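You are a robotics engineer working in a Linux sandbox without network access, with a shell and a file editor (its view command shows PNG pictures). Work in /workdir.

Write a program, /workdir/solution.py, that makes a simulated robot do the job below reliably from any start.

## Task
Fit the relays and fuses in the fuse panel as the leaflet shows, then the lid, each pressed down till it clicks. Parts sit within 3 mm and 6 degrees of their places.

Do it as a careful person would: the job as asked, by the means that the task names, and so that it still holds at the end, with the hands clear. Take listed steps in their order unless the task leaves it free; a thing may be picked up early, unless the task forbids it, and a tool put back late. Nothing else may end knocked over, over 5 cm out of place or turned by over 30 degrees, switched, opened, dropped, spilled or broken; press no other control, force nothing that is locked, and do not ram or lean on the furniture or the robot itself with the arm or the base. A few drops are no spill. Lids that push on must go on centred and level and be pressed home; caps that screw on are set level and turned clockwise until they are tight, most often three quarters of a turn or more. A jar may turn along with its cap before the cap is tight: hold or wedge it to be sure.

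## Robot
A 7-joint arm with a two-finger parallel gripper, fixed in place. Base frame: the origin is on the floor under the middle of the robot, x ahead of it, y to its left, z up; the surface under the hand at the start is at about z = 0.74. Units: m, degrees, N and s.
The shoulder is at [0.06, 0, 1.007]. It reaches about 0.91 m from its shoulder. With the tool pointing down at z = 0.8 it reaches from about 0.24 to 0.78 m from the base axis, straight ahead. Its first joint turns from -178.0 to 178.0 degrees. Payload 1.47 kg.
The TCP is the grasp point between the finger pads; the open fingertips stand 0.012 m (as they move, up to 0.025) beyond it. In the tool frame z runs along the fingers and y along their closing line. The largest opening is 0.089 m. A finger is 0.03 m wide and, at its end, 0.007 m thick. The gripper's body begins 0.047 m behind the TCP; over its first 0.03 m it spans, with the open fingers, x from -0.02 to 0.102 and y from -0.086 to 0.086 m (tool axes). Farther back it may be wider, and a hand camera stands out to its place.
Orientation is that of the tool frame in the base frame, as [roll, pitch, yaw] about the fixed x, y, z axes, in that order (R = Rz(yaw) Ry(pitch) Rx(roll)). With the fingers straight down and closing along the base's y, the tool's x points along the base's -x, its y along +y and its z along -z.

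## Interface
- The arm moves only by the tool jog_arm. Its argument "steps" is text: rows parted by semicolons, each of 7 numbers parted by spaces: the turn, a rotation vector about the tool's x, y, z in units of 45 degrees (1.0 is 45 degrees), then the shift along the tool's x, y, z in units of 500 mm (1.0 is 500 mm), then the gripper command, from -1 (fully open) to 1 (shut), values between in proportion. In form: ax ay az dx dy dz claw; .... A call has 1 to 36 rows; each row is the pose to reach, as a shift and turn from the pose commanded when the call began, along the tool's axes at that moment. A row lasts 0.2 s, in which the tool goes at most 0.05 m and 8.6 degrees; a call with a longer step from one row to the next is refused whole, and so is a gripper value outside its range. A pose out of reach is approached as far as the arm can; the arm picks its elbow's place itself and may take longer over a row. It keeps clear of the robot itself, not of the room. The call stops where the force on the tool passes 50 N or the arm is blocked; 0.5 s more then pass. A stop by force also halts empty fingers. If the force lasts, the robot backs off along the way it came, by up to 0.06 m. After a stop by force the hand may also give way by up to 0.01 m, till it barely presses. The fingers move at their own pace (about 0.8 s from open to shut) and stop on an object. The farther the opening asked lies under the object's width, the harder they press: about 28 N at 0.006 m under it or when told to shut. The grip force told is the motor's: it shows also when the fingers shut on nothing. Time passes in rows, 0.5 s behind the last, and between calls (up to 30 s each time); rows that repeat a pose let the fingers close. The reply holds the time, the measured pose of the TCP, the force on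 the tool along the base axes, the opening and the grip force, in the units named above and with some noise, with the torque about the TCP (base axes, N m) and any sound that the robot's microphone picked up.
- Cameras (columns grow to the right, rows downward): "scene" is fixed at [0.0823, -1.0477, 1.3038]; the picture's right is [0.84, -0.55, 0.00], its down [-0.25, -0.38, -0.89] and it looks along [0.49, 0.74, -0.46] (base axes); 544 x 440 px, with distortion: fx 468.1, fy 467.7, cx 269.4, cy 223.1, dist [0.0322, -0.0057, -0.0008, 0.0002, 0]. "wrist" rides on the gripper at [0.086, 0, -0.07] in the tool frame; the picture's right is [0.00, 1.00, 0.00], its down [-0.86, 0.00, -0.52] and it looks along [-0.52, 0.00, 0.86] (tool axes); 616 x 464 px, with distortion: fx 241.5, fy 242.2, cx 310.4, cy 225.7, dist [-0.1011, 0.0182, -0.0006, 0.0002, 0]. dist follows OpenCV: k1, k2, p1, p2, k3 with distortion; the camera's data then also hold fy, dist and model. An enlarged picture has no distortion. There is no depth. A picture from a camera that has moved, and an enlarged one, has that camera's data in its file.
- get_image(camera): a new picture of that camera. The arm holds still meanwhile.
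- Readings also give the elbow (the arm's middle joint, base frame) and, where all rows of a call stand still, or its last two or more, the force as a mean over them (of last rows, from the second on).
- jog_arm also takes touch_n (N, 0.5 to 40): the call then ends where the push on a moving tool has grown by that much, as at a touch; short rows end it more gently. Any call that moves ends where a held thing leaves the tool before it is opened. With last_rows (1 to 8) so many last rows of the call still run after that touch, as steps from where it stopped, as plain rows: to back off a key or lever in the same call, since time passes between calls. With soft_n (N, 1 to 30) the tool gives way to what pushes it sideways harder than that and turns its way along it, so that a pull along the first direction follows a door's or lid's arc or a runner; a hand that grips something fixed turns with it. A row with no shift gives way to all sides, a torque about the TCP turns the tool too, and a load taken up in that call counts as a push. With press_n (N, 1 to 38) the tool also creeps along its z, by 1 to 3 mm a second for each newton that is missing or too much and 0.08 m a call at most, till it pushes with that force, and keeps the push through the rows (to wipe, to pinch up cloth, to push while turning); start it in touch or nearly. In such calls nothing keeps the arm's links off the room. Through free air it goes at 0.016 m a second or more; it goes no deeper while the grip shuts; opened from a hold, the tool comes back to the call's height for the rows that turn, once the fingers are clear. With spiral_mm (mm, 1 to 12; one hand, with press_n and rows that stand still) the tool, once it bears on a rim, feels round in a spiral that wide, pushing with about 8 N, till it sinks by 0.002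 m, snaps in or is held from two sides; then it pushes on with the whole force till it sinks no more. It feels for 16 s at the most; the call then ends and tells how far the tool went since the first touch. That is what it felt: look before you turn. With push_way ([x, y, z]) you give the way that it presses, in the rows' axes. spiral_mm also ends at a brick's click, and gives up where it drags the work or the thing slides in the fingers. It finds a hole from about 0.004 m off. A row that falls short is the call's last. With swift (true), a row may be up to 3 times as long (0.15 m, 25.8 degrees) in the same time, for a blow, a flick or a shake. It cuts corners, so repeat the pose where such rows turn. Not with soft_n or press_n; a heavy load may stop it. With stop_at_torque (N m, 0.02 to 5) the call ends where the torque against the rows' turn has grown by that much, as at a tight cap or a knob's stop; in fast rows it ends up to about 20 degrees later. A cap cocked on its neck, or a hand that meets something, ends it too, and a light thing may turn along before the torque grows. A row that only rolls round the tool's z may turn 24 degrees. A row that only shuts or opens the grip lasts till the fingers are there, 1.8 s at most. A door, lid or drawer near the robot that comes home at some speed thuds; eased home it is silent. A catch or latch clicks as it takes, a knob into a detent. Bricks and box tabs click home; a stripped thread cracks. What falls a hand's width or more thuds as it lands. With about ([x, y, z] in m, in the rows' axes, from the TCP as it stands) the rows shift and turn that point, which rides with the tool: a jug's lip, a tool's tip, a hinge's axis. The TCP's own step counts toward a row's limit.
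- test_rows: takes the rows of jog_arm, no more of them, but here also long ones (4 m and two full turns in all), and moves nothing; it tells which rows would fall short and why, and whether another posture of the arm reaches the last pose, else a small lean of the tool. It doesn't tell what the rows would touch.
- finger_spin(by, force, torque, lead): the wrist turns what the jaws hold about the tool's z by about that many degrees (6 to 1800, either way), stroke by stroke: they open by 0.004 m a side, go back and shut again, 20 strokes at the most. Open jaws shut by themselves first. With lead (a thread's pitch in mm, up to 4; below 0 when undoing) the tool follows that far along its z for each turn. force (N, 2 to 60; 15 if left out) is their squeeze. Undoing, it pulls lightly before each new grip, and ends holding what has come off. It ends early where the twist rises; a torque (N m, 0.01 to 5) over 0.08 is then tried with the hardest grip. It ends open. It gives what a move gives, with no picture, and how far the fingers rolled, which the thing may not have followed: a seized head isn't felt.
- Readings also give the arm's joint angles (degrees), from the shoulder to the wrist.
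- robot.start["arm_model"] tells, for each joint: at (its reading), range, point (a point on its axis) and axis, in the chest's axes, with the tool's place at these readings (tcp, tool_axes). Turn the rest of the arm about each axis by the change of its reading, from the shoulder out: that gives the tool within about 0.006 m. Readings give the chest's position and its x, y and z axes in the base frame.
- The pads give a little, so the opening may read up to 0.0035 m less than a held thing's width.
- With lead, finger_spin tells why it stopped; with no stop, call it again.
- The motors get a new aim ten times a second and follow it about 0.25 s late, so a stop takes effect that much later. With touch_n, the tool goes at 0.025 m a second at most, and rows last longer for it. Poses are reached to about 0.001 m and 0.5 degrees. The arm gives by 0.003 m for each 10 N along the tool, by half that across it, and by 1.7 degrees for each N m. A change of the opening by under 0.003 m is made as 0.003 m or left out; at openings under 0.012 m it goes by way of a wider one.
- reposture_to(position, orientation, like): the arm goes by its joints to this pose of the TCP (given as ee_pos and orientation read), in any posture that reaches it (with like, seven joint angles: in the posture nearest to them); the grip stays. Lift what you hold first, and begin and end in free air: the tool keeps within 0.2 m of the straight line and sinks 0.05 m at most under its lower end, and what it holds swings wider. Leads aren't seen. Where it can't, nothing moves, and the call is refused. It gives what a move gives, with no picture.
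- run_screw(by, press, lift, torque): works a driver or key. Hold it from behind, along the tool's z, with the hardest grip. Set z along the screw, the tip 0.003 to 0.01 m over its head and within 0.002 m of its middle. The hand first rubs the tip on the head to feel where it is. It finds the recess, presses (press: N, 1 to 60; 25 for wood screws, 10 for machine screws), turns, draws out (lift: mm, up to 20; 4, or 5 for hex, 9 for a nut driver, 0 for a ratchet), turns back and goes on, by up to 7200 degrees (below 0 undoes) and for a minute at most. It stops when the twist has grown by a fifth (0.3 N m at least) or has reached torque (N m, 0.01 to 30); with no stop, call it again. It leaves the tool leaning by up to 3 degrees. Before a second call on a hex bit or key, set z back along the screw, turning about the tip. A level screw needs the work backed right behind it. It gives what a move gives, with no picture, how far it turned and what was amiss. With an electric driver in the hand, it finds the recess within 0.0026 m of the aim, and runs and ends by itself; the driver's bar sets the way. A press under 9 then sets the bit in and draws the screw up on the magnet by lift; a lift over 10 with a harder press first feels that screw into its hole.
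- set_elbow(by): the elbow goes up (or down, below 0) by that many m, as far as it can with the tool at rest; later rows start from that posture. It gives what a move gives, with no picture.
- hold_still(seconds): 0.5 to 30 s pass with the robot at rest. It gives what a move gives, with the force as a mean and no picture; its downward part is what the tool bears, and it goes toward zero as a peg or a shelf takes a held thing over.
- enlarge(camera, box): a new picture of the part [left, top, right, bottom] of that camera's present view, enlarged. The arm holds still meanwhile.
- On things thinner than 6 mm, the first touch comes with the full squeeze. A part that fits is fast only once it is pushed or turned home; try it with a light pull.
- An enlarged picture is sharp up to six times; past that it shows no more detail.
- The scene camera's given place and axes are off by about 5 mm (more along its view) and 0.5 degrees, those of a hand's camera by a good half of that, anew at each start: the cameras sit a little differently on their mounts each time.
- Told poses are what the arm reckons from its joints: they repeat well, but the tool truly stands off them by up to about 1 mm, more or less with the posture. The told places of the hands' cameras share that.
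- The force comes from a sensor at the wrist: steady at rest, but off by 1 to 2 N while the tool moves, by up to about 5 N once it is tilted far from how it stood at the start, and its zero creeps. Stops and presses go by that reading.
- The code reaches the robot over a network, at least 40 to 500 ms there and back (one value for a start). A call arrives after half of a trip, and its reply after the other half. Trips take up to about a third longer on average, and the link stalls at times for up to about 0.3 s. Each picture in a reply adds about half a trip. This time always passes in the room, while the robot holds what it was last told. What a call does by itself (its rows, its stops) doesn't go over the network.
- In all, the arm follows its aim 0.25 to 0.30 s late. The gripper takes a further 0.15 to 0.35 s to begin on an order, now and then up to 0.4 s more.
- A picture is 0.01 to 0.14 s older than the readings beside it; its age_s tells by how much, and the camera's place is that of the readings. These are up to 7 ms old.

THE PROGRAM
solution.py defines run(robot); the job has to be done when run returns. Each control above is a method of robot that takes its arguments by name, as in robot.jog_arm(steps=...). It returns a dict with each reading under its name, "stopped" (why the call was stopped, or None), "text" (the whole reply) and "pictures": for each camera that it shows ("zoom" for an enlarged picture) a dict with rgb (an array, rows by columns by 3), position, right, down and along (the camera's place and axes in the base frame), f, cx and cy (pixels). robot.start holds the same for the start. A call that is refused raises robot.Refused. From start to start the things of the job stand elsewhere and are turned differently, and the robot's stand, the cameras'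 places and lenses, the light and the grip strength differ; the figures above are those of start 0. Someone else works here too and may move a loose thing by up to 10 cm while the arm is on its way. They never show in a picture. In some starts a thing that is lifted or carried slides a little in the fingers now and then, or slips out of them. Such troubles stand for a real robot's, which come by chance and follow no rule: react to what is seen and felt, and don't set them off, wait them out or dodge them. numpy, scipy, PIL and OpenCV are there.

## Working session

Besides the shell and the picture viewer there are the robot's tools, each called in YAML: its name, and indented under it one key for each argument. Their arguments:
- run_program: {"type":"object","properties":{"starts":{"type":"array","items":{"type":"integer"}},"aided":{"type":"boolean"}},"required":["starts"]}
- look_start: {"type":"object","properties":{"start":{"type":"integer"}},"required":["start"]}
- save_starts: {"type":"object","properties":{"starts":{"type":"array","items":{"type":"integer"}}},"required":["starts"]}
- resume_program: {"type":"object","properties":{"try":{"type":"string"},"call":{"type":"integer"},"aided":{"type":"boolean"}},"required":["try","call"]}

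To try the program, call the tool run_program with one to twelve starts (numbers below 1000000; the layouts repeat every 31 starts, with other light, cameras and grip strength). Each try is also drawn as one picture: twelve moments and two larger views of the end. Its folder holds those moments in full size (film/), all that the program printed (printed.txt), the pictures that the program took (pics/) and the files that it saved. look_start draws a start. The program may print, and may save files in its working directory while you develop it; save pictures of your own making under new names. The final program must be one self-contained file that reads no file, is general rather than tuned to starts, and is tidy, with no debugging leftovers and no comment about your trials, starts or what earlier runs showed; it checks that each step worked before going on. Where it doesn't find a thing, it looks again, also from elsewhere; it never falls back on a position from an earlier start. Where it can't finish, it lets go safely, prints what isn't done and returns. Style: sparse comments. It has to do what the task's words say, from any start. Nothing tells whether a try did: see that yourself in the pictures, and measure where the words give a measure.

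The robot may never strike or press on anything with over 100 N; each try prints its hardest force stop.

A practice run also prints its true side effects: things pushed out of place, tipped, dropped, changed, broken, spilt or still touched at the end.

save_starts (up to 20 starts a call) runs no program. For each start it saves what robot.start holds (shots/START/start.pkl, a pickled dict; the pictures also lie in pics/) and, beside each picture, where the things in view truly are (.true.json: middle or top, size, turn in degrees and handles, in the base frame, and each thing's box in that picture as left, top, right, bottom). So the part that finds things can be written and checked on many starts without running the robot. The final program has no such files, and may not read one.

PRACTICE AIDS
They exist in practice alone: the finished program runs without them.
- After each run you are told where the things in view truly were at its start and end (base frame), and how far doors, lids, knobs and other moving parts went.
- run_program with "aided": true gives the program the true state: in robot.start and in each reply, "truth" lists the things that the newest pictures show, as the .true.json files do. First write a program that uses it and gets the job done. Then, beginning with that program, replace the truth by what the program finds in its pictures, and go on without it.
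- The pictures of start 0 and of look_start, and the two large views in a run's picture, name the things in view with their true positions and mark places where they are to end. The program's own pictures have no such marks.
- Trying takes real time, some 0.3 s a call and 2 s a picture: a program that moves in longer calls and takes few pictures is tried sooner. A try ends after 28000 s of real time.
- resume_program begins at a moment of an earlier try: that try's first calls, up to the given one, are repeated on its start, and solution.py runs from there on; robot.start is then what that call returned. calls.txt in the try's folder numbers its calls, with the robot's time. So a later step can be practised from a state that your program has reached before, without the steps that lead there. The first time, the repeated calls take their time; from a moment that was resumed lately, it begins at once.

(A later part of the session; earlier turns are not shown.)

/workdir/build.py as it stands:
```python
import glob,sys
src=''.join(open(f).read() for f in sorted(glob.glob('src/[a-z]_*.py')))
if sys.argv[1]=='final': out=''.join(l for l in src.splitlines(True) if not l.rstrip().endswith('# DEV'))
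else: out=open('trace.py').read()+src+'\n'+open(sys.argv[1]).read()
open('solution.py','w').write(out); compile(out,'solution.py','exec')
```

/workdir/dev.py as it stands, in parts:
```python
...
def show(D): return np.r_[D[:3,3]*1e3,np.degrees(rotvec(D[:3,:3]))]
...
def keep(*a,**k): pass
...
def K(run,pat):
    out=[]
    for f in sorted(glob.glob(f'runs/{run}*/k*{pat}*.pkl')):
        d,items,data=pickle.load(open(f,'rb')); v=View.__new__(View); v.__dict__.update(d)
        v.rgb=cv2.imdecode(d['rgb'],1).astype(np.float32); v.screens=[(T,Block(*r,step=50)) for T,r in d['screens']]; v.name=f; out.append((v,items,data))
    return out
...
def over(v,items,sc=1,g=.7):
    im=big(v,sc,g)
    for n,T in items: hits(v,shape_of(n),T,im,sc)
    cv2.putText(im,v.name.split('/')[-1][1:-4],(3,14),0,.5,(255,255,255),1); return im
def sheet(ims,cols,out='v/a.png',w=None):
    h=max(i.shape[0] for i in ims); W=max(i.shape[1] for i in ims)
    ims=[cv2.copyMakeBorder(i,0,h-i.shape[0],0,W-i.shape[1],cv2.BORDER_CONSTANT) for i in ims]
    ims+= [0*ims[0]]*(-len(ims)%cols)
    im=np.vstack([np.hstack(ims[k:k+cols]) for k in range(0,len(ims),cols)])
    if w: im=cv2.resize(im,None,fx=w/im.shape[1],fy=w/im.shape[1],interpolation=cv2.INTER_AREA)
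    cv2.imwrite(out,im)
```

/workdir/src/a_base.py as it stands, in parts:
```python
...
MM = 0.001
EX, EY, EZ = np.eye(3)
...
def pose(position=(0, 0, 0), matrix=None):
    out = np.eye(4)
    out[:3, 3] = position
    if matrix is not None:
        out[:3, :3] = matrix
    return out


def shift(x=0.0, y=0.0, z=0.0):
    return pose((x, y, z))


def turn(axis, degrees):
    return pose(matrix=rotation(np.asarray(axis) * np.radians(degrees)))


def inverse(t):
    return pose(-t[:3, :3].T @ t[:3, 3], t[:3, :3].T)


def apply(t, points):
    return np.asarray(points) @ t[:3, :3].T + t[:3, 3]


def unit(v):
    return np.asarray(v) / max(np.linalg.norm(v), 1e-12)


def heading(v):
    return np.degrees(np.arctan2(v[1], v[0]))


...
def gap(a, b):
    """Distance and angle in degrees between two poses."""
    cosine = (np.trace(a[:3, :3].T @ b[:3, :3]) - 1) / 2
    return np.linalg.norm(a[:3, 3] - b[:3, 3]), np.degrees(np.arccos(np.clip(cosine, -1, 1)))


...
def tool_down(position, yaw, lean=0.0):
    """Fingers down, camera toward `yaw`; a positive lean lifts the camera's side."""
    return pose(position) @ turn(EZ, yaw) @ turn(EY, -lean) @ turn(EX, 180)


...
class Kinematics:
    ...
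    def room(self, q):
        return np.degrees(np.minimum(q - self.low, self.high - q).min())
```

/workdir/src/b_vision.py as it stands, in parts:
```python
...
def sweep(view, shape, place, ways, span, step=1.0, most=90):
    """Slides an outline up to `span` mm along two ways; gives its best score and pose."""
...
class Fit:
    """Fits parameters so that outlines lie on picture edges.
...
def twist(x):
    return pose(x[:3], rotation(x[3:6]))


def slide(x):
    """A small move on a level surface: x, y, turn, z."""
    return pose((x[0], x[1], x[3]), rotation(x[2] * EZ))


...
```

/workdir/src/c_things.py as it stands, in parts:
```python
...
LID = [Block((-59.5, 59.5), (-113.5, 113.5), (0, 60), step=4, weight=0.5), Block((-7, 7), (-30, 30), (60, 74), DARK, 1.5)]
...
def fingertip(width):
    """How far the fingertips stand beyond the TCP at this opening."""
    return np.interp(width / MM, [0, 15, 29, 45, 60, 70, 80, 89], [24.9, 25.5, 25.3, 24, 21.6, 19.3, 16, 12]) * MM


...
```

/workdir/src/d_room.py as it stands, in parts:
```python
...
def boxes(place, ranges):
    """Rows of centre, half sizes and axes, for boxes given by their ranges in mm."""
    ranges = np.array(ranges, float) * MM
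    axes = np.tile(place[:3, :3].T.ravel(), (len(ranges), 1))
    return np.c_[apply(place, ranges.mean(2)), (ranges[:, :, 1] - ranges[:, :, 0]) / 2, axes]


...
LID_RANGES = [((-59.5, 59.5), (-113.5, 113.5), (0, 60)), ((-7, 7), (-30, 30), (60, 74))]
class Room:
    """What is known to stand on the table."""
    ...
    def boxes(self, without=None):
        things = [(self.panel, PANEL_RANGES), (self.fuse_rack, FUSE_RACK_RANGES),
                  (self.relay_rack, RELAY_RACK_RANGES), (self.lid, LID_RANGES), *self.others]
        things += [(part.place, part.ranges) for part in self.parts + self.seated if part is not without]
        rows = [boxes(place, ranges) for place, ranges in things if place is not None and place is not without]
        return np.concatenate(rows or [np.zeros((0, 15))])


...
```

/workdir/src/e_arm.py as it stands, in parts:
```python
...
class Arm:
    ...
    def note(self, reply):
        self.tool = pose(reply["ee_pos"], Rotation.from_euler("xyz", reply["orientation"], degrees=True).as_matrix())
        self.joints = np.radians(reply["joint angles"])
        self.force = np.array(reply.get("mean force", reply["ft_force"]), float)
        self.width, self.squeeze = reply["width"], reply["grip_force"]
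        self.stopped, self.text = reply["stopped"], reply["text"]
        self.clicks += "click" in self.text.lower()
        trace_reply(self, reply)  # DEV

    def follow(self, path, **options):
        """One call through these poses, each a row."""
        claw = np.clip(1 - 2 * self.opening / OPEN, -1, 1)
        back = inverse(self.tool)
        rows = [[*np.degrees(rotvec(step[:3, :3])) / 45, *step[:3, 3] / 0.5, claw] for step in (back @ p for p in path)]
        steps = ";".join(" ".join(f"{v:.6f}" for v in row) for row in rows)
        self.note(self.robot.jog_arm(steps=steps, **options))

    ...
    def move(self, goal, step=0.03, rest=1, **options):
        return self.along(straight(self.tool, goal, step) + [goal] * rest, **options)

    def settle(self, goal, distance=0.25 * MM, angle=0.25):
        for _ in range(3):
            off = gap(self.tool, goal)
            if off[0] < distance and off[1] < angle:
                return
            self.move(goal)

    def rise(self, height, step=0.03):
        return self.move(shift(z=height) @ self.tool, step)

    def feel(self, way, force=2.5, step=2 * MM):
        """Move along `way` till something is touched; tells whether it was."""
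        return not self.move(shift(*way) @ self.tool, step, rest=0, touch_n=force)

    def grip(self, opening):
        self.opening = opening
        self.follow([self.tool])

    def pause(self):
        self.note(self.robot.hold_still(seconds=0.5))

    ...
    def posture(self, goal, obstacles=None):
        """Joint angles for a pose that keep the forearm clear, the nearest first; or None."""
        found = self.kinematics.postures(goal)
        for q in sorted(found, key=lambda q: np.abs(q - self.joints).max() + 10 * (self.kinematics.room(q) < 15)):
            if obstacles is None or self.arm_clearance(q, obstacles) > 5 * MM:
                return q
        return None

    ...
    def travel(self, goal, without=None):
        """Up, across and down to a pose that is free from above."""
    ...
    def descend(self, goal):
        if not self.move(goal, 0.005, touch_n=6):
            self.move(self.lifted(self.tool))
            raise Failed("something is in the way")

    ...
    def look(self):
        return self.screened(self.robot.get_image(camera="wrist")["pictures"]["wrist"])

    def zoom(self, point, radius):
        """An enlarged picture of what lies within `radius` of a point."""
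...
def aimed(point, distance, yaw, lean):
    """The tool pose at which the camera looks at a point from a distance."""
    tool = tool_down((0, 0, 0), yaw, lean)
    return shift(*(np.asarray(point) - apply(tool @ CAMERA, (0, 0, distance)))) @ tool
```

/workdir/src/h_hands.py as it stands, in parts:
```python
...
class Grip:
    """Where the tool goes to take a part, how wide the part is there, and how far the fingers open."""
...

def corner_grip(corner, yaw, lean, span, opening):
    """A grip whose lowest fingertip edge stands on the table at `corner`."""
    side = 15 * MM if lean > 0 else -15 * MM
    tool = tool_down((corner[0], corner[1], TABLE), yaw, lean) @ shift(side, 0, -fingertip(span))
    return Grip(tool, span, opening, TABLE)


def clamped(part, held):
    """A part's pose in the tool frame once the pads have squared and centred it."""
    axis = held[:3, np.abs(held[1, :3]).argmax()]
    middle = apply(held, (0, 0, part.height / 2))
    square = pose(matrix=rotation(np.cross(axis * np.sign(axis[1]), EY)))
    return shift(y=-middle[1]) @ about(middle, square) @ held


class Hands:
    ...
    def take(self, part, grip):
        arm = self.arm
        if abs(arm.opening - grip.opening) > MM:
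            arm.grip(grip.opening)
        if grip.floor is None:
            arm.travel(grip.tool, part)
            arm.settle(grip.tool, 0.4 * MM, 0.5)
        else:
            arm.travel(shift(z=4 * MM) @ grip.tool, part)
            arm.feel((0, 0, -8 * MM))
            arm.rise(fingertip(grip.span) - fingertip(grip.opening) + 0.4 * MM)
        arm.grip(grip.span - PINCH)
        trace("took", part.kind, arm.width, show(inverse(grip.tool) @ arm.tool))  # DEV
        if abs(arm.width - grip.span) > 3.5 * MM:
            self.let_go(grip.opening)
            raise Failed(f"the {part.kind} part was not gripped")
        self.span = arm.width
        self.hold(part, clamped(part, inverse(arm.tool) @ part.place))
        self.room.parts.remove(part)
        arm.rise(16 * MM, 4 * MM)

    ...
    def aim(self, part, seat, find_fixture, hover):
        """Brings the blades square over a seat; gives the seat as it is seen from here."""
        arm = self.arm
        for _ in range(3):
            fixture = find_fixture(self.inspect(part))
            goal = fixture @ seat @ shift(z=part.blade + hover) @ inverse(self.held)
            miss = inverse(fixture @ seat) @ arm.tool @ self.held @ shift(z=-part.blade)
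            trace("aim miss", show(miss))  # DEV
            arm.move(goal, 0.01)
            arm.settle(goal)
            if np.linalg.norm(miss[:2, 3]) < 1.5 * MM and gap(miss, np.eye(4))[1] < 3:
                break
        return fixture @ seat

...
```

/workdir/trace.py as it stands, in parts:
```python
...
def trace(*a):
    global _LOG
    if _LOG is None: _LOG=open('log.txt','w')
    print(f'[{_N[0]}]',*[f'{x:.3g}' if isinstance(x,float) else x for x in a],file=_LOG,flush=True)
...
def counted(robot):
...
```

```bash
cd /workdir; awk -F'[][]' '($2>=57 && $2<=86) || ($2>=170 && $2<=175) || ($2>=251&&$2<=256)' runs/010_start0/log.txt | grep '^\[[0-9]*\]     \[' | cut -c1-200; python3 - <<'E'
from dev import *
ims=[over(v,i) for v,i,d in K('010','seat')]+[over(v,i) for v,i,d in K('010','inhand') if any(k in v.name for k in ('0063','0153','0230'))]
sheet(ims,3,w=1500)
E
```

```text
[57]     [579.4 -37.2 824.1] F [ 0.2  0.  -0.1] w 0.0289
[58]     [579.4 -37.1 824.2] F [ 0.1  0.  -0.1] w 0.0289
[59]     [579.3 -35.9 824.2] F [ 0.2  0.1 -0.1] w 0.0289
[60]     [579.5 -37.3 824.1] F [0.1 0.1 0. ] w 0.0289
[61]     [579.5 -37.3 820.7] F [0.1 0.2 0.4] w 0.0289 stopped in row 5: the force on the tool changed by as much as was asked; the commanded pose now lies on the ro
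[62]     [579.7 -37.  822.6] F [ 0.2  0.1 -0.2] w 0.0289
[64]     [579.7 -37.  824.9] F [ 0.1  0.1 -0.1] w 0.0289
[65]     [579.8 -37.  824.8] F [ 0.1  0.1 -0.1] w 0.0289
[66]     [579.1 -36.2 823.9] F [ 0.3  0.2 -0.1] w 0.0289
[67]     [579.7 -37.1 825.1] F [ 0.2  0.3 -0.1] w 0.0289
[68]     [579.9 -36.9 820.5] F [0.3 0.2 0.4] w 0.0289 stopped in row 4: the force on the tool changed by as much as was asked; the commanded pose now lies on the ro
[69]     [579.8 -37.1 822.5] F [ 0.2  0.1 -0.3] w 0.0289
[70]     [579.9 -37.  824.9] F [ 0.4  0.2 -0.2] w 0.0289
[71]     [580.3 -38.5 823.7] F [ 0.1  0.1 -0.1] w 0.0289
[72]     [579.2 -37.7 823.9] F [ 0.2  0.2 -0.2] w 0.0289
[73]     [579.4 -37.7 823.8] F [ 0.1  0.2 -0.1] w 0.0289
[74]     [579.4 -37.7 820.6] F [-0.1  0.   0.3] w 0.0289 stopped in row 4: the force on the tool changed by as much as was asked; the commanded pose now lies on the ro
[75]     [579.7 -37.9 823. ] F [ 0.1  0.1 -0.3] w 0.0289
[76]     [579.5 -35.9 824.1] F [ 0.1  0.2 -0.3] w 0.0289
[77]     [579.9 -35.1 824. ] F [ 0.2  0.2 -0.3] w 0.0289
[78]     [579.4 -36.  824. ] F [ 0.2  0.2 -0.2] w 0.0289
[79]     [580.  -35.3 823.8] F [ 0.1  0.2 -0.2] w 0.0289
[80]     [579.9 -36.  818.3] F [ 0.5  0.  -0.3] w 0.0289 stopped in row 5: the force on the tool changed by as much as was asked; the commanded pose now lies on the ro
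[81]     [581.2 -36.  813.6] F [-1.5 -0.1  6.8] w 0.0289
[82]     [581.9 -35.7 812. ] F [-6.6  0.2 18.5] w 0.0289
[83]     [581.8 -35.7 811.9] F [-12.4   0.8  29. ] w 0.0289
[84]     [581.9 -35.8 804.6] F [-15.8   0.6  34.5] w 0.0289
[85]     [581.8 -35.9 804.7] F [ 0.1  0.1 -0.2] w 0.0367
[86]     [579.6 -35.  835.5] F [ 0.2  0.1 -0.3] w 0.0367
[170]     [ 631.2 -143.4  816.4] F [ 0.9  0.  -0.9] w 0.0279 stopped in row 5: the force on the tool changed by as much as was asked; the commanded pose now lies on the ro
[171]     [ 631.9 -143.1  813.4] F [-2.3  0.8  7.7] w 0.0279
[172]     [ 632.  -143.   812.1] F [-6.3  2.3 18.1] w 0.0279
[173]     [ 632.  -142.9  812. ] F [-12.7   4.4  28.9] w 0.0279
[174]     [ 632.3 -143.1  806.5] F [-17.3   5.   35.4] w 0.0279
[175]     [ 632.1 -143.   806.3] F [-0.2  0.3 -0.1] w 0.036
[251]     [630.5 -20.7 816.5] F [ 1.   0.3 -1.8] w 0.0279 stopped in row 5: the force on the tool changed by as much as was asked; the commanded pose now lies on the ro
[252]     [630.8 -20.5 813.1] F [-1.   0.5  7.5] w 0.0279
[253]     [631.6 -20.6 810.6] F [-5.3  0.6 17.7] w 0.0279
[254]     [632.1 -20.2 807.7] F [-10.1   0.6  27.6] w 0.0279 heard: snap
[255]     [632.4 -19.9 805. ] F [-14.7   1.2  35.8] w 0.0279
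[256]     [632.3 -19.9 805. ] F [-0.3  0.5 -0.1] w 0.036
```

View /workdir/v/a.png

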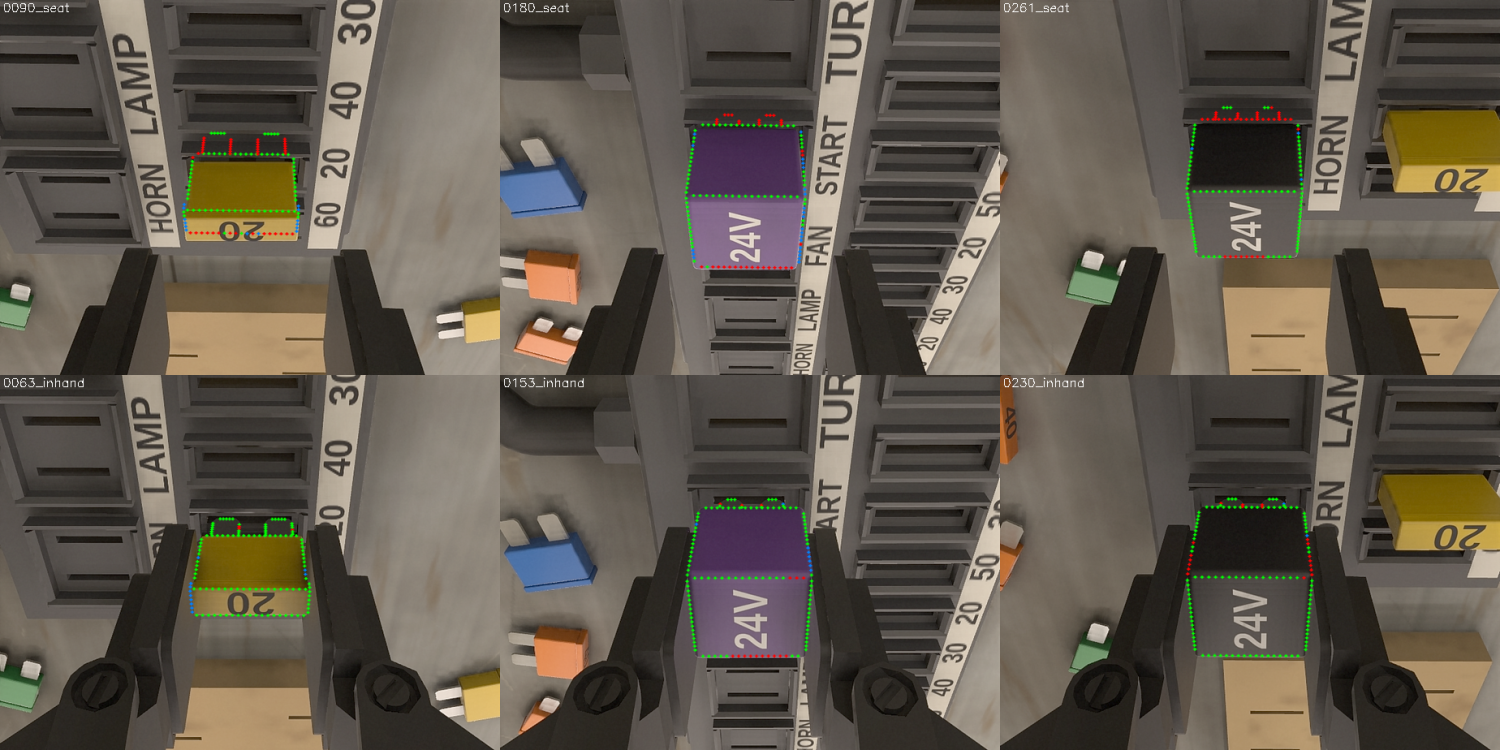

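```bash
cd /workdir
cat > ex4.py <<'E'
def run(robot):
    robot=counted(robot); robot.start['pictures']={'wrist':None}; room=Room(); a=Arm(robot,room); a.opening=.02
    def rel(d,rows=2,**k): a.follow([shift(*(np.array(d)*MM))@a.tool]*rows,**k)
    radial=unit((a.tool[:3,3]-[.06,0,0])*[1,1,0]); p0=np.array([630.55,-143.4]); F0=a.force.copy()
    for k in range(22):
        p=a.tool[:3,3]*1e3; F=a.force
        lat=0.12*F[:2]+0.6*(p0-p[:2])*(np.abs(F[:2])<1.5)
        rel([*lat,-1.0])
        if 'snap' in a.text or a.force[2]>37: break
    a.grip(.036); a.rise(.06); trace('SETTLE')
    for ax in (1,0):
      for rows in (1,4):
        c=np.zeros(3); s=a.tool[:3,3].copy(); out=[]
        for d in [2,.3,.3,.3,.3,.3,-.3,-.3,-.3,-.3,-.3,-.3,1,-1,1,-3,3]:
            v=np.eye(3)[ax]*d; c+=v; rel(v,rows); out.append((a.tool[ax,3]-s[ax])*1e3-c[ax])
        trace('ERR',ax,rows,np.array(out))
E
python3 build.py ex4.py
```

```text
(no output)
```

resume_program:
  try: "runs/010_start0"
  call: 170

```text
start 0: the program ran to its end; ended at 366 s after 92 calls; force stops 0; side effects: none; picture: runs/011_start0/film.png
truly, at the start (base frame, m): blue sixty amp fuse middle [0.715, -0.103, 0.744], turned -80.0 degrees; yellow twenty amp fuse middle [0.501, -0.2, 0.744], turned -100.0 degrees; orange forty amp fuse middle [0.739, 0.018, 0.744], turned -123.0 degrees; green thirty amp fuse middle [0.7, 0.084, 0.744], turned -114.0 degrees; yellow twenty amp fuse middle [0.469, 0.1, 0.744], turned 17.0 degrees; red fifty amp fuse middle [0.734, 0.307, 0.744], turned 115.0 degrees; green thirty amp fuse middle [0.391, 0.213, 0.744], turned -75.0 degrees; yellow twenty amp fuse middle [0.422, -0.079, 0.744], turned -36.0 degrees; orange forty amp fuse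 middle [0.73, -0.039, 0.744], turned -11.0 degrees; black relay middle [0.441, -0.176, 0.754], turned -94.0 degrees; white relay middle [0.424, -0.305, 0.754], turned -81.0 degrees; black relay middle [0.412, -0.567, 0.754], turned -133.0 degrees; purple relay middle [0.366, -0.405, 0.754], turned -31.0 degrees; flasher relay middle [0.564, -0.617, 0.754], turned -115.0 degrees; panel lid middle [0.708, -0.523, 0.777], turned -114.0 degrees
truly, at the end (base frame, m): blue sixty amp fuse middle [0.715, -0.103, 0.744], turned -80.0 degrees; yellow twenty amp fuse middle [0.501, -0.2, 0.744], turned -100.0 degrees; orange forty amp fuse middle [0.739, 0.018, 0.744], turned -123.0 degrees; green thirty amp fuse middle [0.7, 0.084, 0.744], turned -114.0 degrees; yellow twenty amp fuse middle [0.469, 0.1, 0.744], turned 17.0 degrees; red fifty amp fuse middle [0.734, 0.307, 0.744], turned 115.0 degrees; green thirty amp fuse middle [0.391, 0.213, 0.744], turned -75.0 degrees; yellow twenty amp fuse middle [0.582, -0.034, 0.783], turned -90.0 degrees; orange forty amp fuse middle [0.73, -0.039, 0.744], turned -11.0 degrees; black relay middle [0.441, -0.176, 0.754], turned -94.0 degrees; white relay middle [0.424, -0.305, 0.754], turned -81.0 degrees; black relay middle [0.412, -0.567, 0.754], turned -133.0 degrees; purple relay middle [0.632, -0.141, 0.783], turned -90.0 degrees; flasher relay middle [0.564, -0.617, 0.754], turned -115.0 degrees; panel lid middle [0.708, -0.523, 0.777], turned -114.0 degrees; leaflet middle [0.911, -0.076, 0.873], turned -83.0 degrees
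```

```bash
cd /workdir; d=$(ls -d runs/011*); head -24 $d/log.txt | cut -c1-100; grep ERR $d/log.txt
```

```text
[1]     [ 630.9 -143.3  816.4] F [ 0.9  0.  -1.3] w 0.0279
[2]     [ 630.8 -143.4  816.4] F [0.7 1.9 1.8] w 0.0279
[3]     [ 630.7 -143.3  816.3] F [1.5 1.2 2.8] w 0.0279
[4]     [ 630.7 -143.3  816. ] F [0.9 1.3 4.2] w 0.0279
[5]     [ 630.8 -143.2  815.5] F [0.5 1.4 5.3] w 0.0279
[6]     [ 630.8 -143.2  815.5] F [0.  1.5 6.2] w 0.0279
[7]     [ 630.9 -143.1  814.5] F [-0.2  1.5  6.5] w 0.0279
[8]     [ 630.9 -143.1  814.4] F [-1.   1.8  7.9] w 0.0279
[9]     [ 630.9 -143.2  813.6] F [0.7 1.1 7.5] w 0.0279
[10]     [ 630.9 -143.2  813.6] F [0.1 1.2 8.6] w 0.0279
[11]     [ 630.9 -143.2  813.5] F [-0.7  1.4 10.2] w 0.0279
[12]     [ 631.  -143.2  813.1] F [-1.3  1.6 11.5] w 0.0279
[13]     [ 630.8 -143.2  812.7] F [-0.1  1.9 11.8] w 0.0279
[14]     [ 630.9 -143.2  812.7] F [-1.   1.3 12.7] w 0.0279
[15]     [ 630.8 -143.2  812.7] F [-1.1  2.1 14.1] w 0.0279
[16]     [ 630.8 -143.2  812.4] F [-0.6  1.7 14.8] w 0.0279
[17]     [ 630.8 -143.1  812.2] F [-2.   1.3 16.6] w 0.0279
[18]     [ 630.8 -142.9  811.9] F [-2.2  2.1 18. ] w 0.0279
[19]     [ 630.9 -142.9  811.6] F [-2.8  2.5 19.4] w 0.0279
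[20]     [ 630.8 -142.9  811.5] F [-1.5  1.7 18.9] w 0.0279
[21]     [ 631.1 -142.9  809.8] F [-1.   0.9 17.7] w 0.0279
[22]     [ 630.8 -142.9  808.4] F [ 1.3  0.9 17.3] w 0.0279 heard: snap
[23]     [ 630.6 -142.9  808.3] F [ 0.2  0.7 -0. ] w 0.036
[24]     [ 627.3 -141.3  855.2] F [-0.2  0.3 -0.3] w 0.036
[41] ERR 1 1 [ 0.4 -0.1 -0.4 -0.7  0.6  0.1  0.4  0.7 -0.6 -0.1  0.2  0.5 -0.5  0.5 -0.5  0.2  0.8]
[58] ERR 1 4 [-0.9 -1.2 -0.8 -0.4 -0.7 -1.  -0.7 -0.4 -0.2 -0.7 -1.  -0.6 -1.2 -0.8 -0.2 -1.2 -0.2]
[75] ERR 0 1 [ 0.6  0.2 -0.1 -0.4 -0.2 -0.5 -0.2  0.1 -0.3 -0.1  0.2  0.5 -0.5  0.5 -0.5  0.2 -0.3]
[92] ERR 0 4 [ 0.2 -0.1 -0.1  0.4  0.2 -0.1  0.2  0.5  0.8  0.4  0.7  0.5  0.7  0.3  0.7  0.1  0.3]
```

```bash
cd /workdir
python3 - <<'E'
s=open('src/e_arm.py').read()
s=s.replace('''self.clicks += "click" in self.text.lower()''','''self.clicks += any(sound in self.text.lower() for sound in ("snap", "click"))''')
old=s[s.index('    def settle('):s.index('    def rise(')]
s=s.replace(old,'''    def settle(self, goal):
        """A short move, made good once if it ends off."""
        self.move(goal, 0.01)
        distance, angle = gap(self.tool, goal)
        if distance > 0.8 * MM or angle > 0.6:
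            self.move(goal, 0.01)

''')
s=s.replace('''    def grip(self''','''    def press(self, spot, limit, floor, zero):
        """Pushes down over a spot till a click, the force limit or the floor height; tells whether it clicked.

        A push makes the arm give outward, so each step steers against that.
        """
        clicks = self.clicks
        outward = unit(self.tool[:2, 3] - self.kinematics.shoulder[:2])
        for _ in range(24):
            force = self.force - zero
            if force[2] > limit or self.tool[2, 3] < floor:
                break
            side = 0.12 * MM * force[:2] + 0.5 * (spot - self.tool[:2, 3]) - 0.4 * MM * outward * (force[2] > 2)
            self.follow([shift(*np.clip(side, -1.5 * MM, 1.5 * MM), -2.2 * MM) @ self.tool] * 2)
            if self.clicks > clicks or self.stopped:
                break
        return self.clicks > clicks

    def grip(self''')
open('src/e_arm.py','w').write(s)
s=open('src/h_hands.py').read()
old=s[s.index('def corner_grip'):s.index('def clamped')]
s=s.replace(old,'''def corner_grip(corner, yaw, lean, span, opening):
    """A grip whose lowest fingertip edge stands at `corner`, on the table or the lid."""
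    tool = tool_down(corner, yaw, lean) @ shift(15 * MM if lean > 0 else -15 * MM, 0, -fingertip(span))
    return Grip(tool, span, opening, corner[2])


def centred_grip(spot, yaw, lean, span, opening):
    """A grip whose pads close on what lies on a spot."""
    share = 1 - abs(lean) / 45
    back = 15 * MM * share * abs(share) * (1 if lean > 0 else -1)
    return corner_grip(spot - back * turn(EZ, yaw)[:3, 0], yaw, lean, span, opening)


''').replace("arm.settle(grip.tool, 0.4 * MM, 0.5)","arm.settle(grip.tool)").replace('''            arm.move(goal, 0.01)
            arm.settle(goal)''','''            arm.settle(goal)''').replace('''                arm.move(goal, 0.01)
''','')
open('src/h_hands.py','w').write(s)
E
cat > ex5.py <<'E'
M0=twist(np.r_[np.array([2.65,2.72,-1.0])*MM,np.radians([-.2,-.03,-.55])])
def run(robot):
    robot=counted(robot); room=Room(); a=Arm(robot,room); a.mount=M0
    room.panel=pose((0.5801,-0.1015,0.775))@turn(EZ,-0.257)@shift(.023)
    room.fuse_rack=room.panel@shift(-.020,.270,-.019); room.relay_rack=room.panel@shift(-.074,-.320,-.019)
    c=np.array([.706,-.524,.74]); a.travel(aimed(c+[0,0,.06],.25,-37,35)); v=a.zoom(c+[0,0,.04],.15)
    g=sorted((sweep(v,LID,pose(c)@turn(EZ,y+t),[EX,EY],6) for y in (-114,-24) for t in (-2,0,2)),key=lambda g:-g[0]); trace([int(s) for s,_ in g]); lid=g[0][1]
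    f=Fit(lambda x:[(v,LID,lid@slide(x))],[.002,.002,.03,.001]); lid=lid@slide(f.x); trace('lid',show(lid),f.support); keep('lid',v,('LID',lid)); room.lid=lid
    obst=room.boxes(lid); G=None
    for lean in range(0,61,5):
        for k,span in ((90,.014),(-90,.014),(0,.06),(180,.06)):
            g=centred_grip(apply(lid,(0,0,.06)),heading(lid[:3,0])+k,lean,span,span+.02)
            if G is None and a.posture(g.tool,obst) is not None and a.posture(shift(z=.11)@g.tool,obst) is not None: G=g; trace('grip',lean,k)
    a.grip(G.opening); a.travel(shift(z=.005)@G.tool,lid); a.feel((0,0,-.009)); a.rise(.002); a.grip(max(G.span-.008,0)); H=inverse(a.tool)@lid
    v=a.look(); keep('lidgrip',v,('LID',a.tool@H))
    room.lid=None; a.load=H,LID_RANGES; a.rise(.02,.005); a.pause()
    seat=max((room.panel@turn(EZ,k) for k in (0,180)),key=lambda s:(s@inverse(H))[:3,2]@[1,1,0])
    a.travel(seat@shift(z=.045)@inverse(H)); v=a.look(); keep('lidhover',v,('LID',a.tool@H),('PANEL',room.panel))
    tool=a.tool; f=Fit(lambda x:[(v,LID,tool@H@shift(z=.06)@twist(x)@shift(z=-.06))],[.002,.002,.001,.02,.02,.02]); trace('lidfit',show(twist(f.x)),f.support,f.error*1e3); H=H@shift(z=.06)@twist(f.x)@shift(z=-.06); keep('lidfit',v,('LID',tool@H))
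    v=a.zoom((a.tool@H)[:3,3],.12); keep('lidzoom',v,('LID',tool@H))
    a.descend(seat@shift(z=.006)@inverse(H))
    for d in [(0,0),(1,0),(2,0),(3,0),(-1,0),(-2,0),(-3,0),(0,1),(0,2),(0,3),(0,-1),(0,-2),(0,-3),(0,0)]:
        a.settle(seat@shift(d[0]*MM,d[1]*MM,.003)@inverse(H)); a.feel((0,0,-.02),3); trace('probe',d,show(inverse(seat)@a.tool@H)); a.move(shift(z=.003-(inverse(seat)@a.tool@H)[2,3])@a.tool,.005)
E
python3 build.py ex5.py
```

```text
(no output)
```

run_program:
  starts: [0]
  aided: true

```text
start 0: the program ran to its end; ended at 104 s after 63 calls; force stops 0; side effects: fb lid is still touched; picture: runs/012_start0/film.png
truly, at the start (base frame, m): blue sixty amp fuse middle [0.715, -0.103, 0.744], turned -80.0 degrees; yellow twenty amp fuse middle [0.501, -0.2, 0.744], turned -100.0 degrees; orange forty amp fuse middle [0.739, 0.018, 0.744], turned -123.0 degrees; green thirty amp fuse middle [0.7, 0.084, 0.744], turned -114.0 degrees; yellow twenty amp fuse middle [0.469, 0.1, 0.744], turned 17.0 degrees; red fifty amp fuse middle [0.734, 0.307, 0.744], turned 115.0 degrees; green thirty amp fuse middle [0.391, 0.213, 0.744], turned -75.0 degrees; yellow twenty amp fuse middle [0.422, -0.079, 0.744], turned -36.0 degrees; orange forty amp fuse middle [0.73, -0.039, 0.744], turned -11.0 degrees; black relay middle [0.441, -0.176, 0.754], turned -94.0 degrees; white relay middle [0.424, -0.305, 0.754], turned -81.0 degrees; black relay middle [0.412, -0.567, 0.754], turned -133.0 degrees; purple relay middle [0.366, -0.405, 0.754], turned -31.0 degrees; flasher relay middle [0.564, -0.617, 0.754], turned -115.0 degrees; panel lid middle [0.708, -0.523, 0.777], turned -114.0 degrees
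truly, at the end (base frame, m): blue sixty amp fuse middle [0.715, -0.103, 0.744], turned -80.0 degrees; yellow twenty amp fuse middle [0.501, -0.2, 0.744], turned -100.0 degrees; orange forty amp fuse middle [0.739, 0.018, 0.744], turned -123.0 degrees; green thirty amp fuse middle [0.7, 0.084, 0.744], turned -114.0 degrees; yellow twenty amp fuse middle [0.469, 0.1, 0.744], turned 17.0 degrees; green thirty amp fuse middle [0.391, 0.213, 0.744], turned -75.0 degrees; yellow twenty amp fuse middle [0.422, -0.079, 0.744], turned -36.0 degrees; orange forty amp fuse middle [0.73, -0.039, 0.744], turned -11.0 degrees; black relay middle [0.441, -0.176, 0.754], turned -94.0 degrees; white relay middle [0.424, -0.305, 0.754], turned -81.0 degrees; black relay middle [0.412, -0.567, 0.754], turned -133.0 degrees; purple relay middle [0.366, -0.405, 0.754], turned -31.0 degrees; flasher relay middle [0.564, -0.617, 0.754], turned -115.0 degrees; panel lid middle [0.605, -0.1, 0.816], turned -90.0 degrees; leaflet middle [0.911, -0.076, 0.873], turned -83.0 degrees
```

```bash
cd /workdir; cat > lg.sh <<'E'
#!/bin/bash
# lg.sh RUN [from to]: log without reply lines, or reply lines in a call range
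f=$(ls -d runs/$1* | head -1)/log.txt
if [ -z "$2" ]; then grep -v '^\[[0-9]*\]     \[' $f | sed 's/np.float64//g' | cut -c1-170
else awk -F'[][]' -v a=$2 -v b=$3 '$2>=a && $2<=b' $f | sed 's/np.float64//g; s/the force on the tool changed by.*/TOUCH/' | cut -c1-150; fi
E
chmod +x lg.sh; ./lg.sh 012; grep heard runs/012*/log.txt; python3 - <<'E'
from dev import *
sheet([over(v,i[:1]) for v,i,d in K('012','lid') if 'hover' not in v.name],2)
E
```

```text
[2] travel 27 drift 43.9 [-64.   50.4  38.4  70.2 -41.9  35.7  19. ]
[4] [69, 57, 51, -33, -34, -34]
[4] lid [ 704.37 -525.38  738.12    0.      0.    -23.78] 0.88
[4] grip 35 0
[6] travel 4 drift 7.63 [-45.8  64.5  10.5  49.2   3.9  33.6 -22.9]
[15] travel 18 drift 34.2 [-43.6   5.   34.9 135.7  26.    6.2 -34.4]
[18] lidfit [ 0.08  1.6   0.52 -0.16 -0.68 -0.15] 0.849 [0.06 0.2  0.2  2.75 5.48 1.79]
[22] probe (0, 0) [  0.44   0.13 -14.66   0.01   0.02  -0.06]
[26] probe (1, 0) [  0.64   0.13 -15.06   0.01   0.02  -0.06]
[29] probe (2, 0) [ 2.14  0.04 -4.46  0.01  0.02 -0.06]
[32] probe (3, 0) [ 2.94  0.14 -3.96  0.01  0.02 -0.06]
[35] probe (-1, 0) [  0.14   0.43 -14.46   0.01  -0.18  -0.06]
[38] probe (-2, 0) [-0.71  0.5  -5.86 -0.07 -0.08 -0.02]
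[41] probe (-3, 0) [ -1.11  -0.37 -11.75  -0.32  -0.48  -0.09]
[44] probe (0, 1) [ -0.66   0.73 -14.86   0.01   0.22   0.04]
[47] probe (0, 2) [ -0.01   1.31 -13.06  -0.07   0.12  -0.02]
[50] probe (0, 3) [-0.11  1.36 -4.56 -0.24  0.12  0.07]
[53] probe (0, -1) [ -0.41   0.03 -14.66   0.01   0.12   0.04]
[56] probe (0, -2) [  0.75  -0.48 -10.65   0.34  -0.18  -0.03]
[59] probe (0, -3) [-0.35 -1.58 -4.45  0.34  0.02  0.07]
[62] probe (0, 0) [  0.59   0.08 -15.26  -0.16   0.12   0.03]
```

```bash
cd /workdir; ./lg.sh 012 7 27 | grep '\]     \['
```

```text
[7]     [ 704.3 -524.5  829.9] F [ 0.4  0.1 -0.2] w 0.0799
[8]     [ 703.9 -524.3  820.1] F [ 0.2  0.  -0.2] w 0.0799
[9]     [ 704.  -524.5  822.8] F [ 0.4  0.  -0.2] w 0.0799
[10]     [ 704.3 -524.3  824.1] F [-0.2 -0.5  1.1] w 0.0598
[12]     [ 703.9 -524.   842.2] F [ 0.2 -0.1 -2.2] w 0.0598
[13]     [ 703.9 -524.   842.2] F [ 0.2 -0.1 -2.2] w 0.0598
[14]     [ 704.3 -523.8  918.1] F [ 0.2  0.1 -1.9] w 0.0598
[15]     [ 601.5 -101.1  917.2] F [ 0.4 -0.2 -2. ] w 0.0598
[16]     [ 602.9 -100.8  917.9] F [ 0.1 -0.3 -2.1] w 0.0598
[17]     [ 601.9 -100.6  905.7] F [ 0.3 -0.1 -2.2] w 0.0598
[20]     [ 603.5 -102.1  866.3] F [ 0.2  0.  -2. ] w 0.0598
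[21]     [ 602.3 -102.3  864. ] F [ 0.2 -0.1 -2.1] w 0.0598
[22]     [ 603.3 -102.2  845.8] F [ 0.5  0.  -2.1] w 0.0598 stopped in row 11: TOUCH
[23]     [ 601.9 -102.4  863.7] F [ 0.4 -0.1 -2.2] w 0.0598
[24]     [ 604.7 -102.7  863.7] F [ 0.  -0.1 -2.2] w 0.0598
[25]     [ 604.2 -101.9  863.1] F [ 0.2  0.  -2.2] w 0.0598
[26]     [ 603.5 -102.2  845.4] F [-0.3  0.4 -0.5] w 0.0598 stopped in row 11: TOUCH
[27]     [ 603.3 -102.3  863.4] F [ 0.3  0.  -2.1] w 0.0598
```

View /workdir/v/a.png

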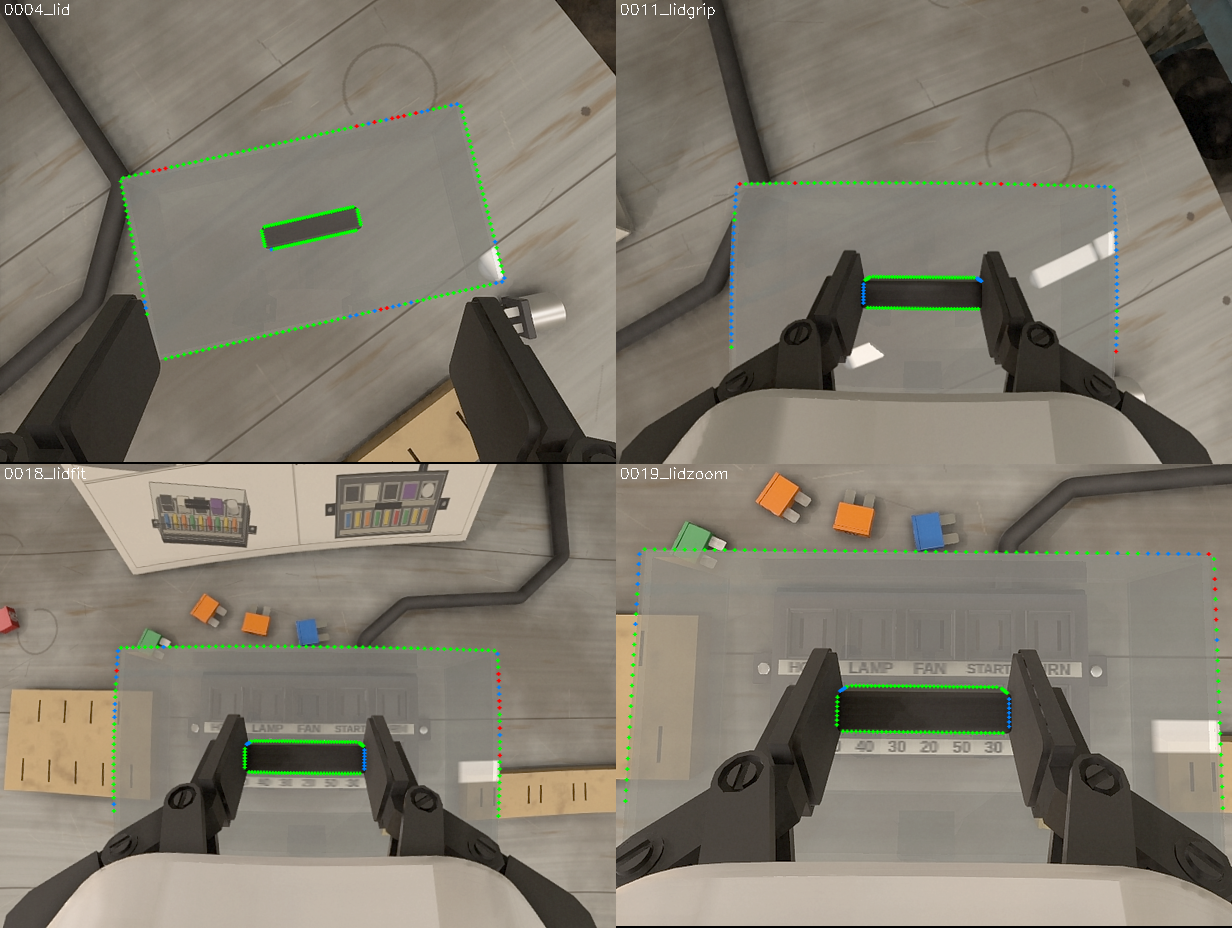

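```bash
cd /workdir; cat > ex6.py <<'E'
def run(robot):
    robot=counted(robot); robot.start['pictures']={'wrist':None}; room=Room(); a=Arm(robot,room); a.opening=.052
    a.grip(.075); a.rise(.04)
    T=tool_down((.603,-.1015,.875),-90); a.grip(0); a.move(T); a.feel((0,0,-.03),3); 
    trace(a.press(T[:2,3],42,0,np.zeros(3))); trace(a.press(T[:2,3],42,0,np.zeros(3))); a.rise(.06)
E
python3 build.py ex6.py
```

```text
(no output)
```

resume_program:
  try: "runs/012_start0"
  call: 62

```text
start 0: the program ran to its end; ended at 129 s after 20 calls; force stops 0; side effects: none; picture: runs/013_start0/film.png
truly, at the start (base frame, m): blue sixty amp fuse middle [0.715, -0.103, 0.744], turned -80.0 degrees; yellow twenty amp fuse middle [0.501, -0.2, 0.744], turned -100.0 degrees; orange forty amp fuse middle [0.739, 0.018, 0.744], turned -123.0 degrees; green thirty amp fuse middle [0.7, 0.084, 0.744], turned -114.0 degrees; yellow twenty amp fuse middle [0.469, 0.1, 0.744], turned 17.0 degrees; red fifty amp fuse middle [0.734, 0.307, 0.744], turned 115.0 degrees; green thirty amp fuse middle [0.391, 0.213, 0.744], turned -75.0 degrees; yellow twenty amp fuse middle [0.422, -0.079, 0.744], turned -36.0 degrees; orange forty amp fuse middle [0.73, -0.039, 0.744], turned -11.0 degrees; black relay middle [0.441, -0.176, 0.754], turned -94.0 degrees; white relay middle [0.424, -0.305, 0.754], turned -81.0 degrees; black relay middle [0.412, -0.567, 0.754], turned -133.0 degrees; purple relay middle [0.366, -0.405, 0.754], turned -31.0 degrees; flasher relay middle [0.564, -0.617, 0.754], turned -115.0 degrees; panel lid middle [0.708, -0.523, 0.777], turned -114.0 degrees
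truly, at the end (base frame, m): blue sixty amp fuse middle [0.715, -0.103, 0.744], turned -80.0 degrees; yellow twenty amp fuse middle [0.501, -0.2, 0.744], turned -100.0 degrees; orange forty amp fuse middle [0.739, 0.018, 0.744], turned -123.0 degrees; green thirty amp fuse middle [0.7, 0.084, 0.744], turned -114.0 degrees; yellow twenty amp fuse middle [0.469, 0.1, 0.744], turned 17.0 degrees; red fifty amp fuse middle [0.734, 0.307, 0.744], turned 115.0 degrees; green thirty amp fuse middle [0.391, 0.213, 0.744], turned -75.0 degrees; yellow twenty amp fuse middle [0.422, -0.079, 0.744], turned -36.0 degrees; orange forty amp fuse middle [0.73, -0.039, 0.744], turned -11.0 degrees; black relay middle [0.441, -0.176, 0.754], turned -94.0 degrees; white relay middle [0.424, -0.305, 0.754], turned -81.0 degrees; black relay middle [0.412, -0.567, 0.754], turned -133.0 degrees; purple relay middle [0.366, -0.405, 0.754], turned -31.0 degrees; flasher relay middle [0.564, -0.617, 0.754], turned -115.0 degrees; panel lid middle [0.605, -0.1, 0.797], turned -90.0 degrees; leaflet middle [0.911, -0.076, 0.873], turned -83.0 degrees
```

```bash
cd /workdir; ./lg.sh 013 0 99
```

```text
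[1]     [ 603.  -102.3  845.2] F [ 0.7 -0.  -0.6] w 0.0745
[2]     [ 602.6 -102.2  885.3] F [ 0.4 -0.1 -0.6] w 0.0745
[3]     [ 602.6 -102.3  885.4] F [ 0.5 -0.1 -0.5] w 0
[4]     [ 603.5 -101.4  875. ] F [ 0.3  0.2 -0.2] w 0
[5]     [ 603.1 -101.2  859.7] F [0.2 0.2 0. ] w 0 stopped in row 10: TOUCH
[6]     [ 603.3 -101.2  859.6] F [-1.   0.6  3.4] w 0
[7]     [ 603.4 -101.3  859.5] F [-2.1  1.8  6.7] w 0
[8]     [ 603.3 -101.2  859.5] F [-2.3  1.6  9.5] w 0
[9]     [ 603.3 -101.2  859.4] F [-3.3  1.3 13.8] w 0
[10]     [ 603.2 -101.2  859.4] F [-2.4  1.7 16.3] w 0
[11]     [ 603.  -101.2  859.3] F [-1.8  1.3 18.9] w 0
[12]     [ 603.1 -101.2  859.3] F [-3.3  1.6 22.3] w 0
[13]     [ 602.9 -101.2  859.3] F [-2.2  2.  24.7] w 0
[14]     [ 602.3 -101.   858.4] F [-2.1  1.8 26.2] w 0 heard: snap
[14] True
[15]     [ 602.4 -101.   858.4] F [-5.7  2.9 31.7] w 0
[16]     [ 602.3 -101.   858.4] F [-5.8  2.4 34.4] w 0
[17]     [ 602.2 -101.   858.4] F [-5.   2.9 36.7] w 0
[18]     [ 602.2 -101.   858.4] F [-7.   3.4 40.2] w 0
[19]     [ 602.1 -101.   858.4] F [-6.9  3.  42.8] w 0
[19] False
[20]     [595.1 -99.9 888.5] F [ 0.2  0.3 -0.3] w 0
```

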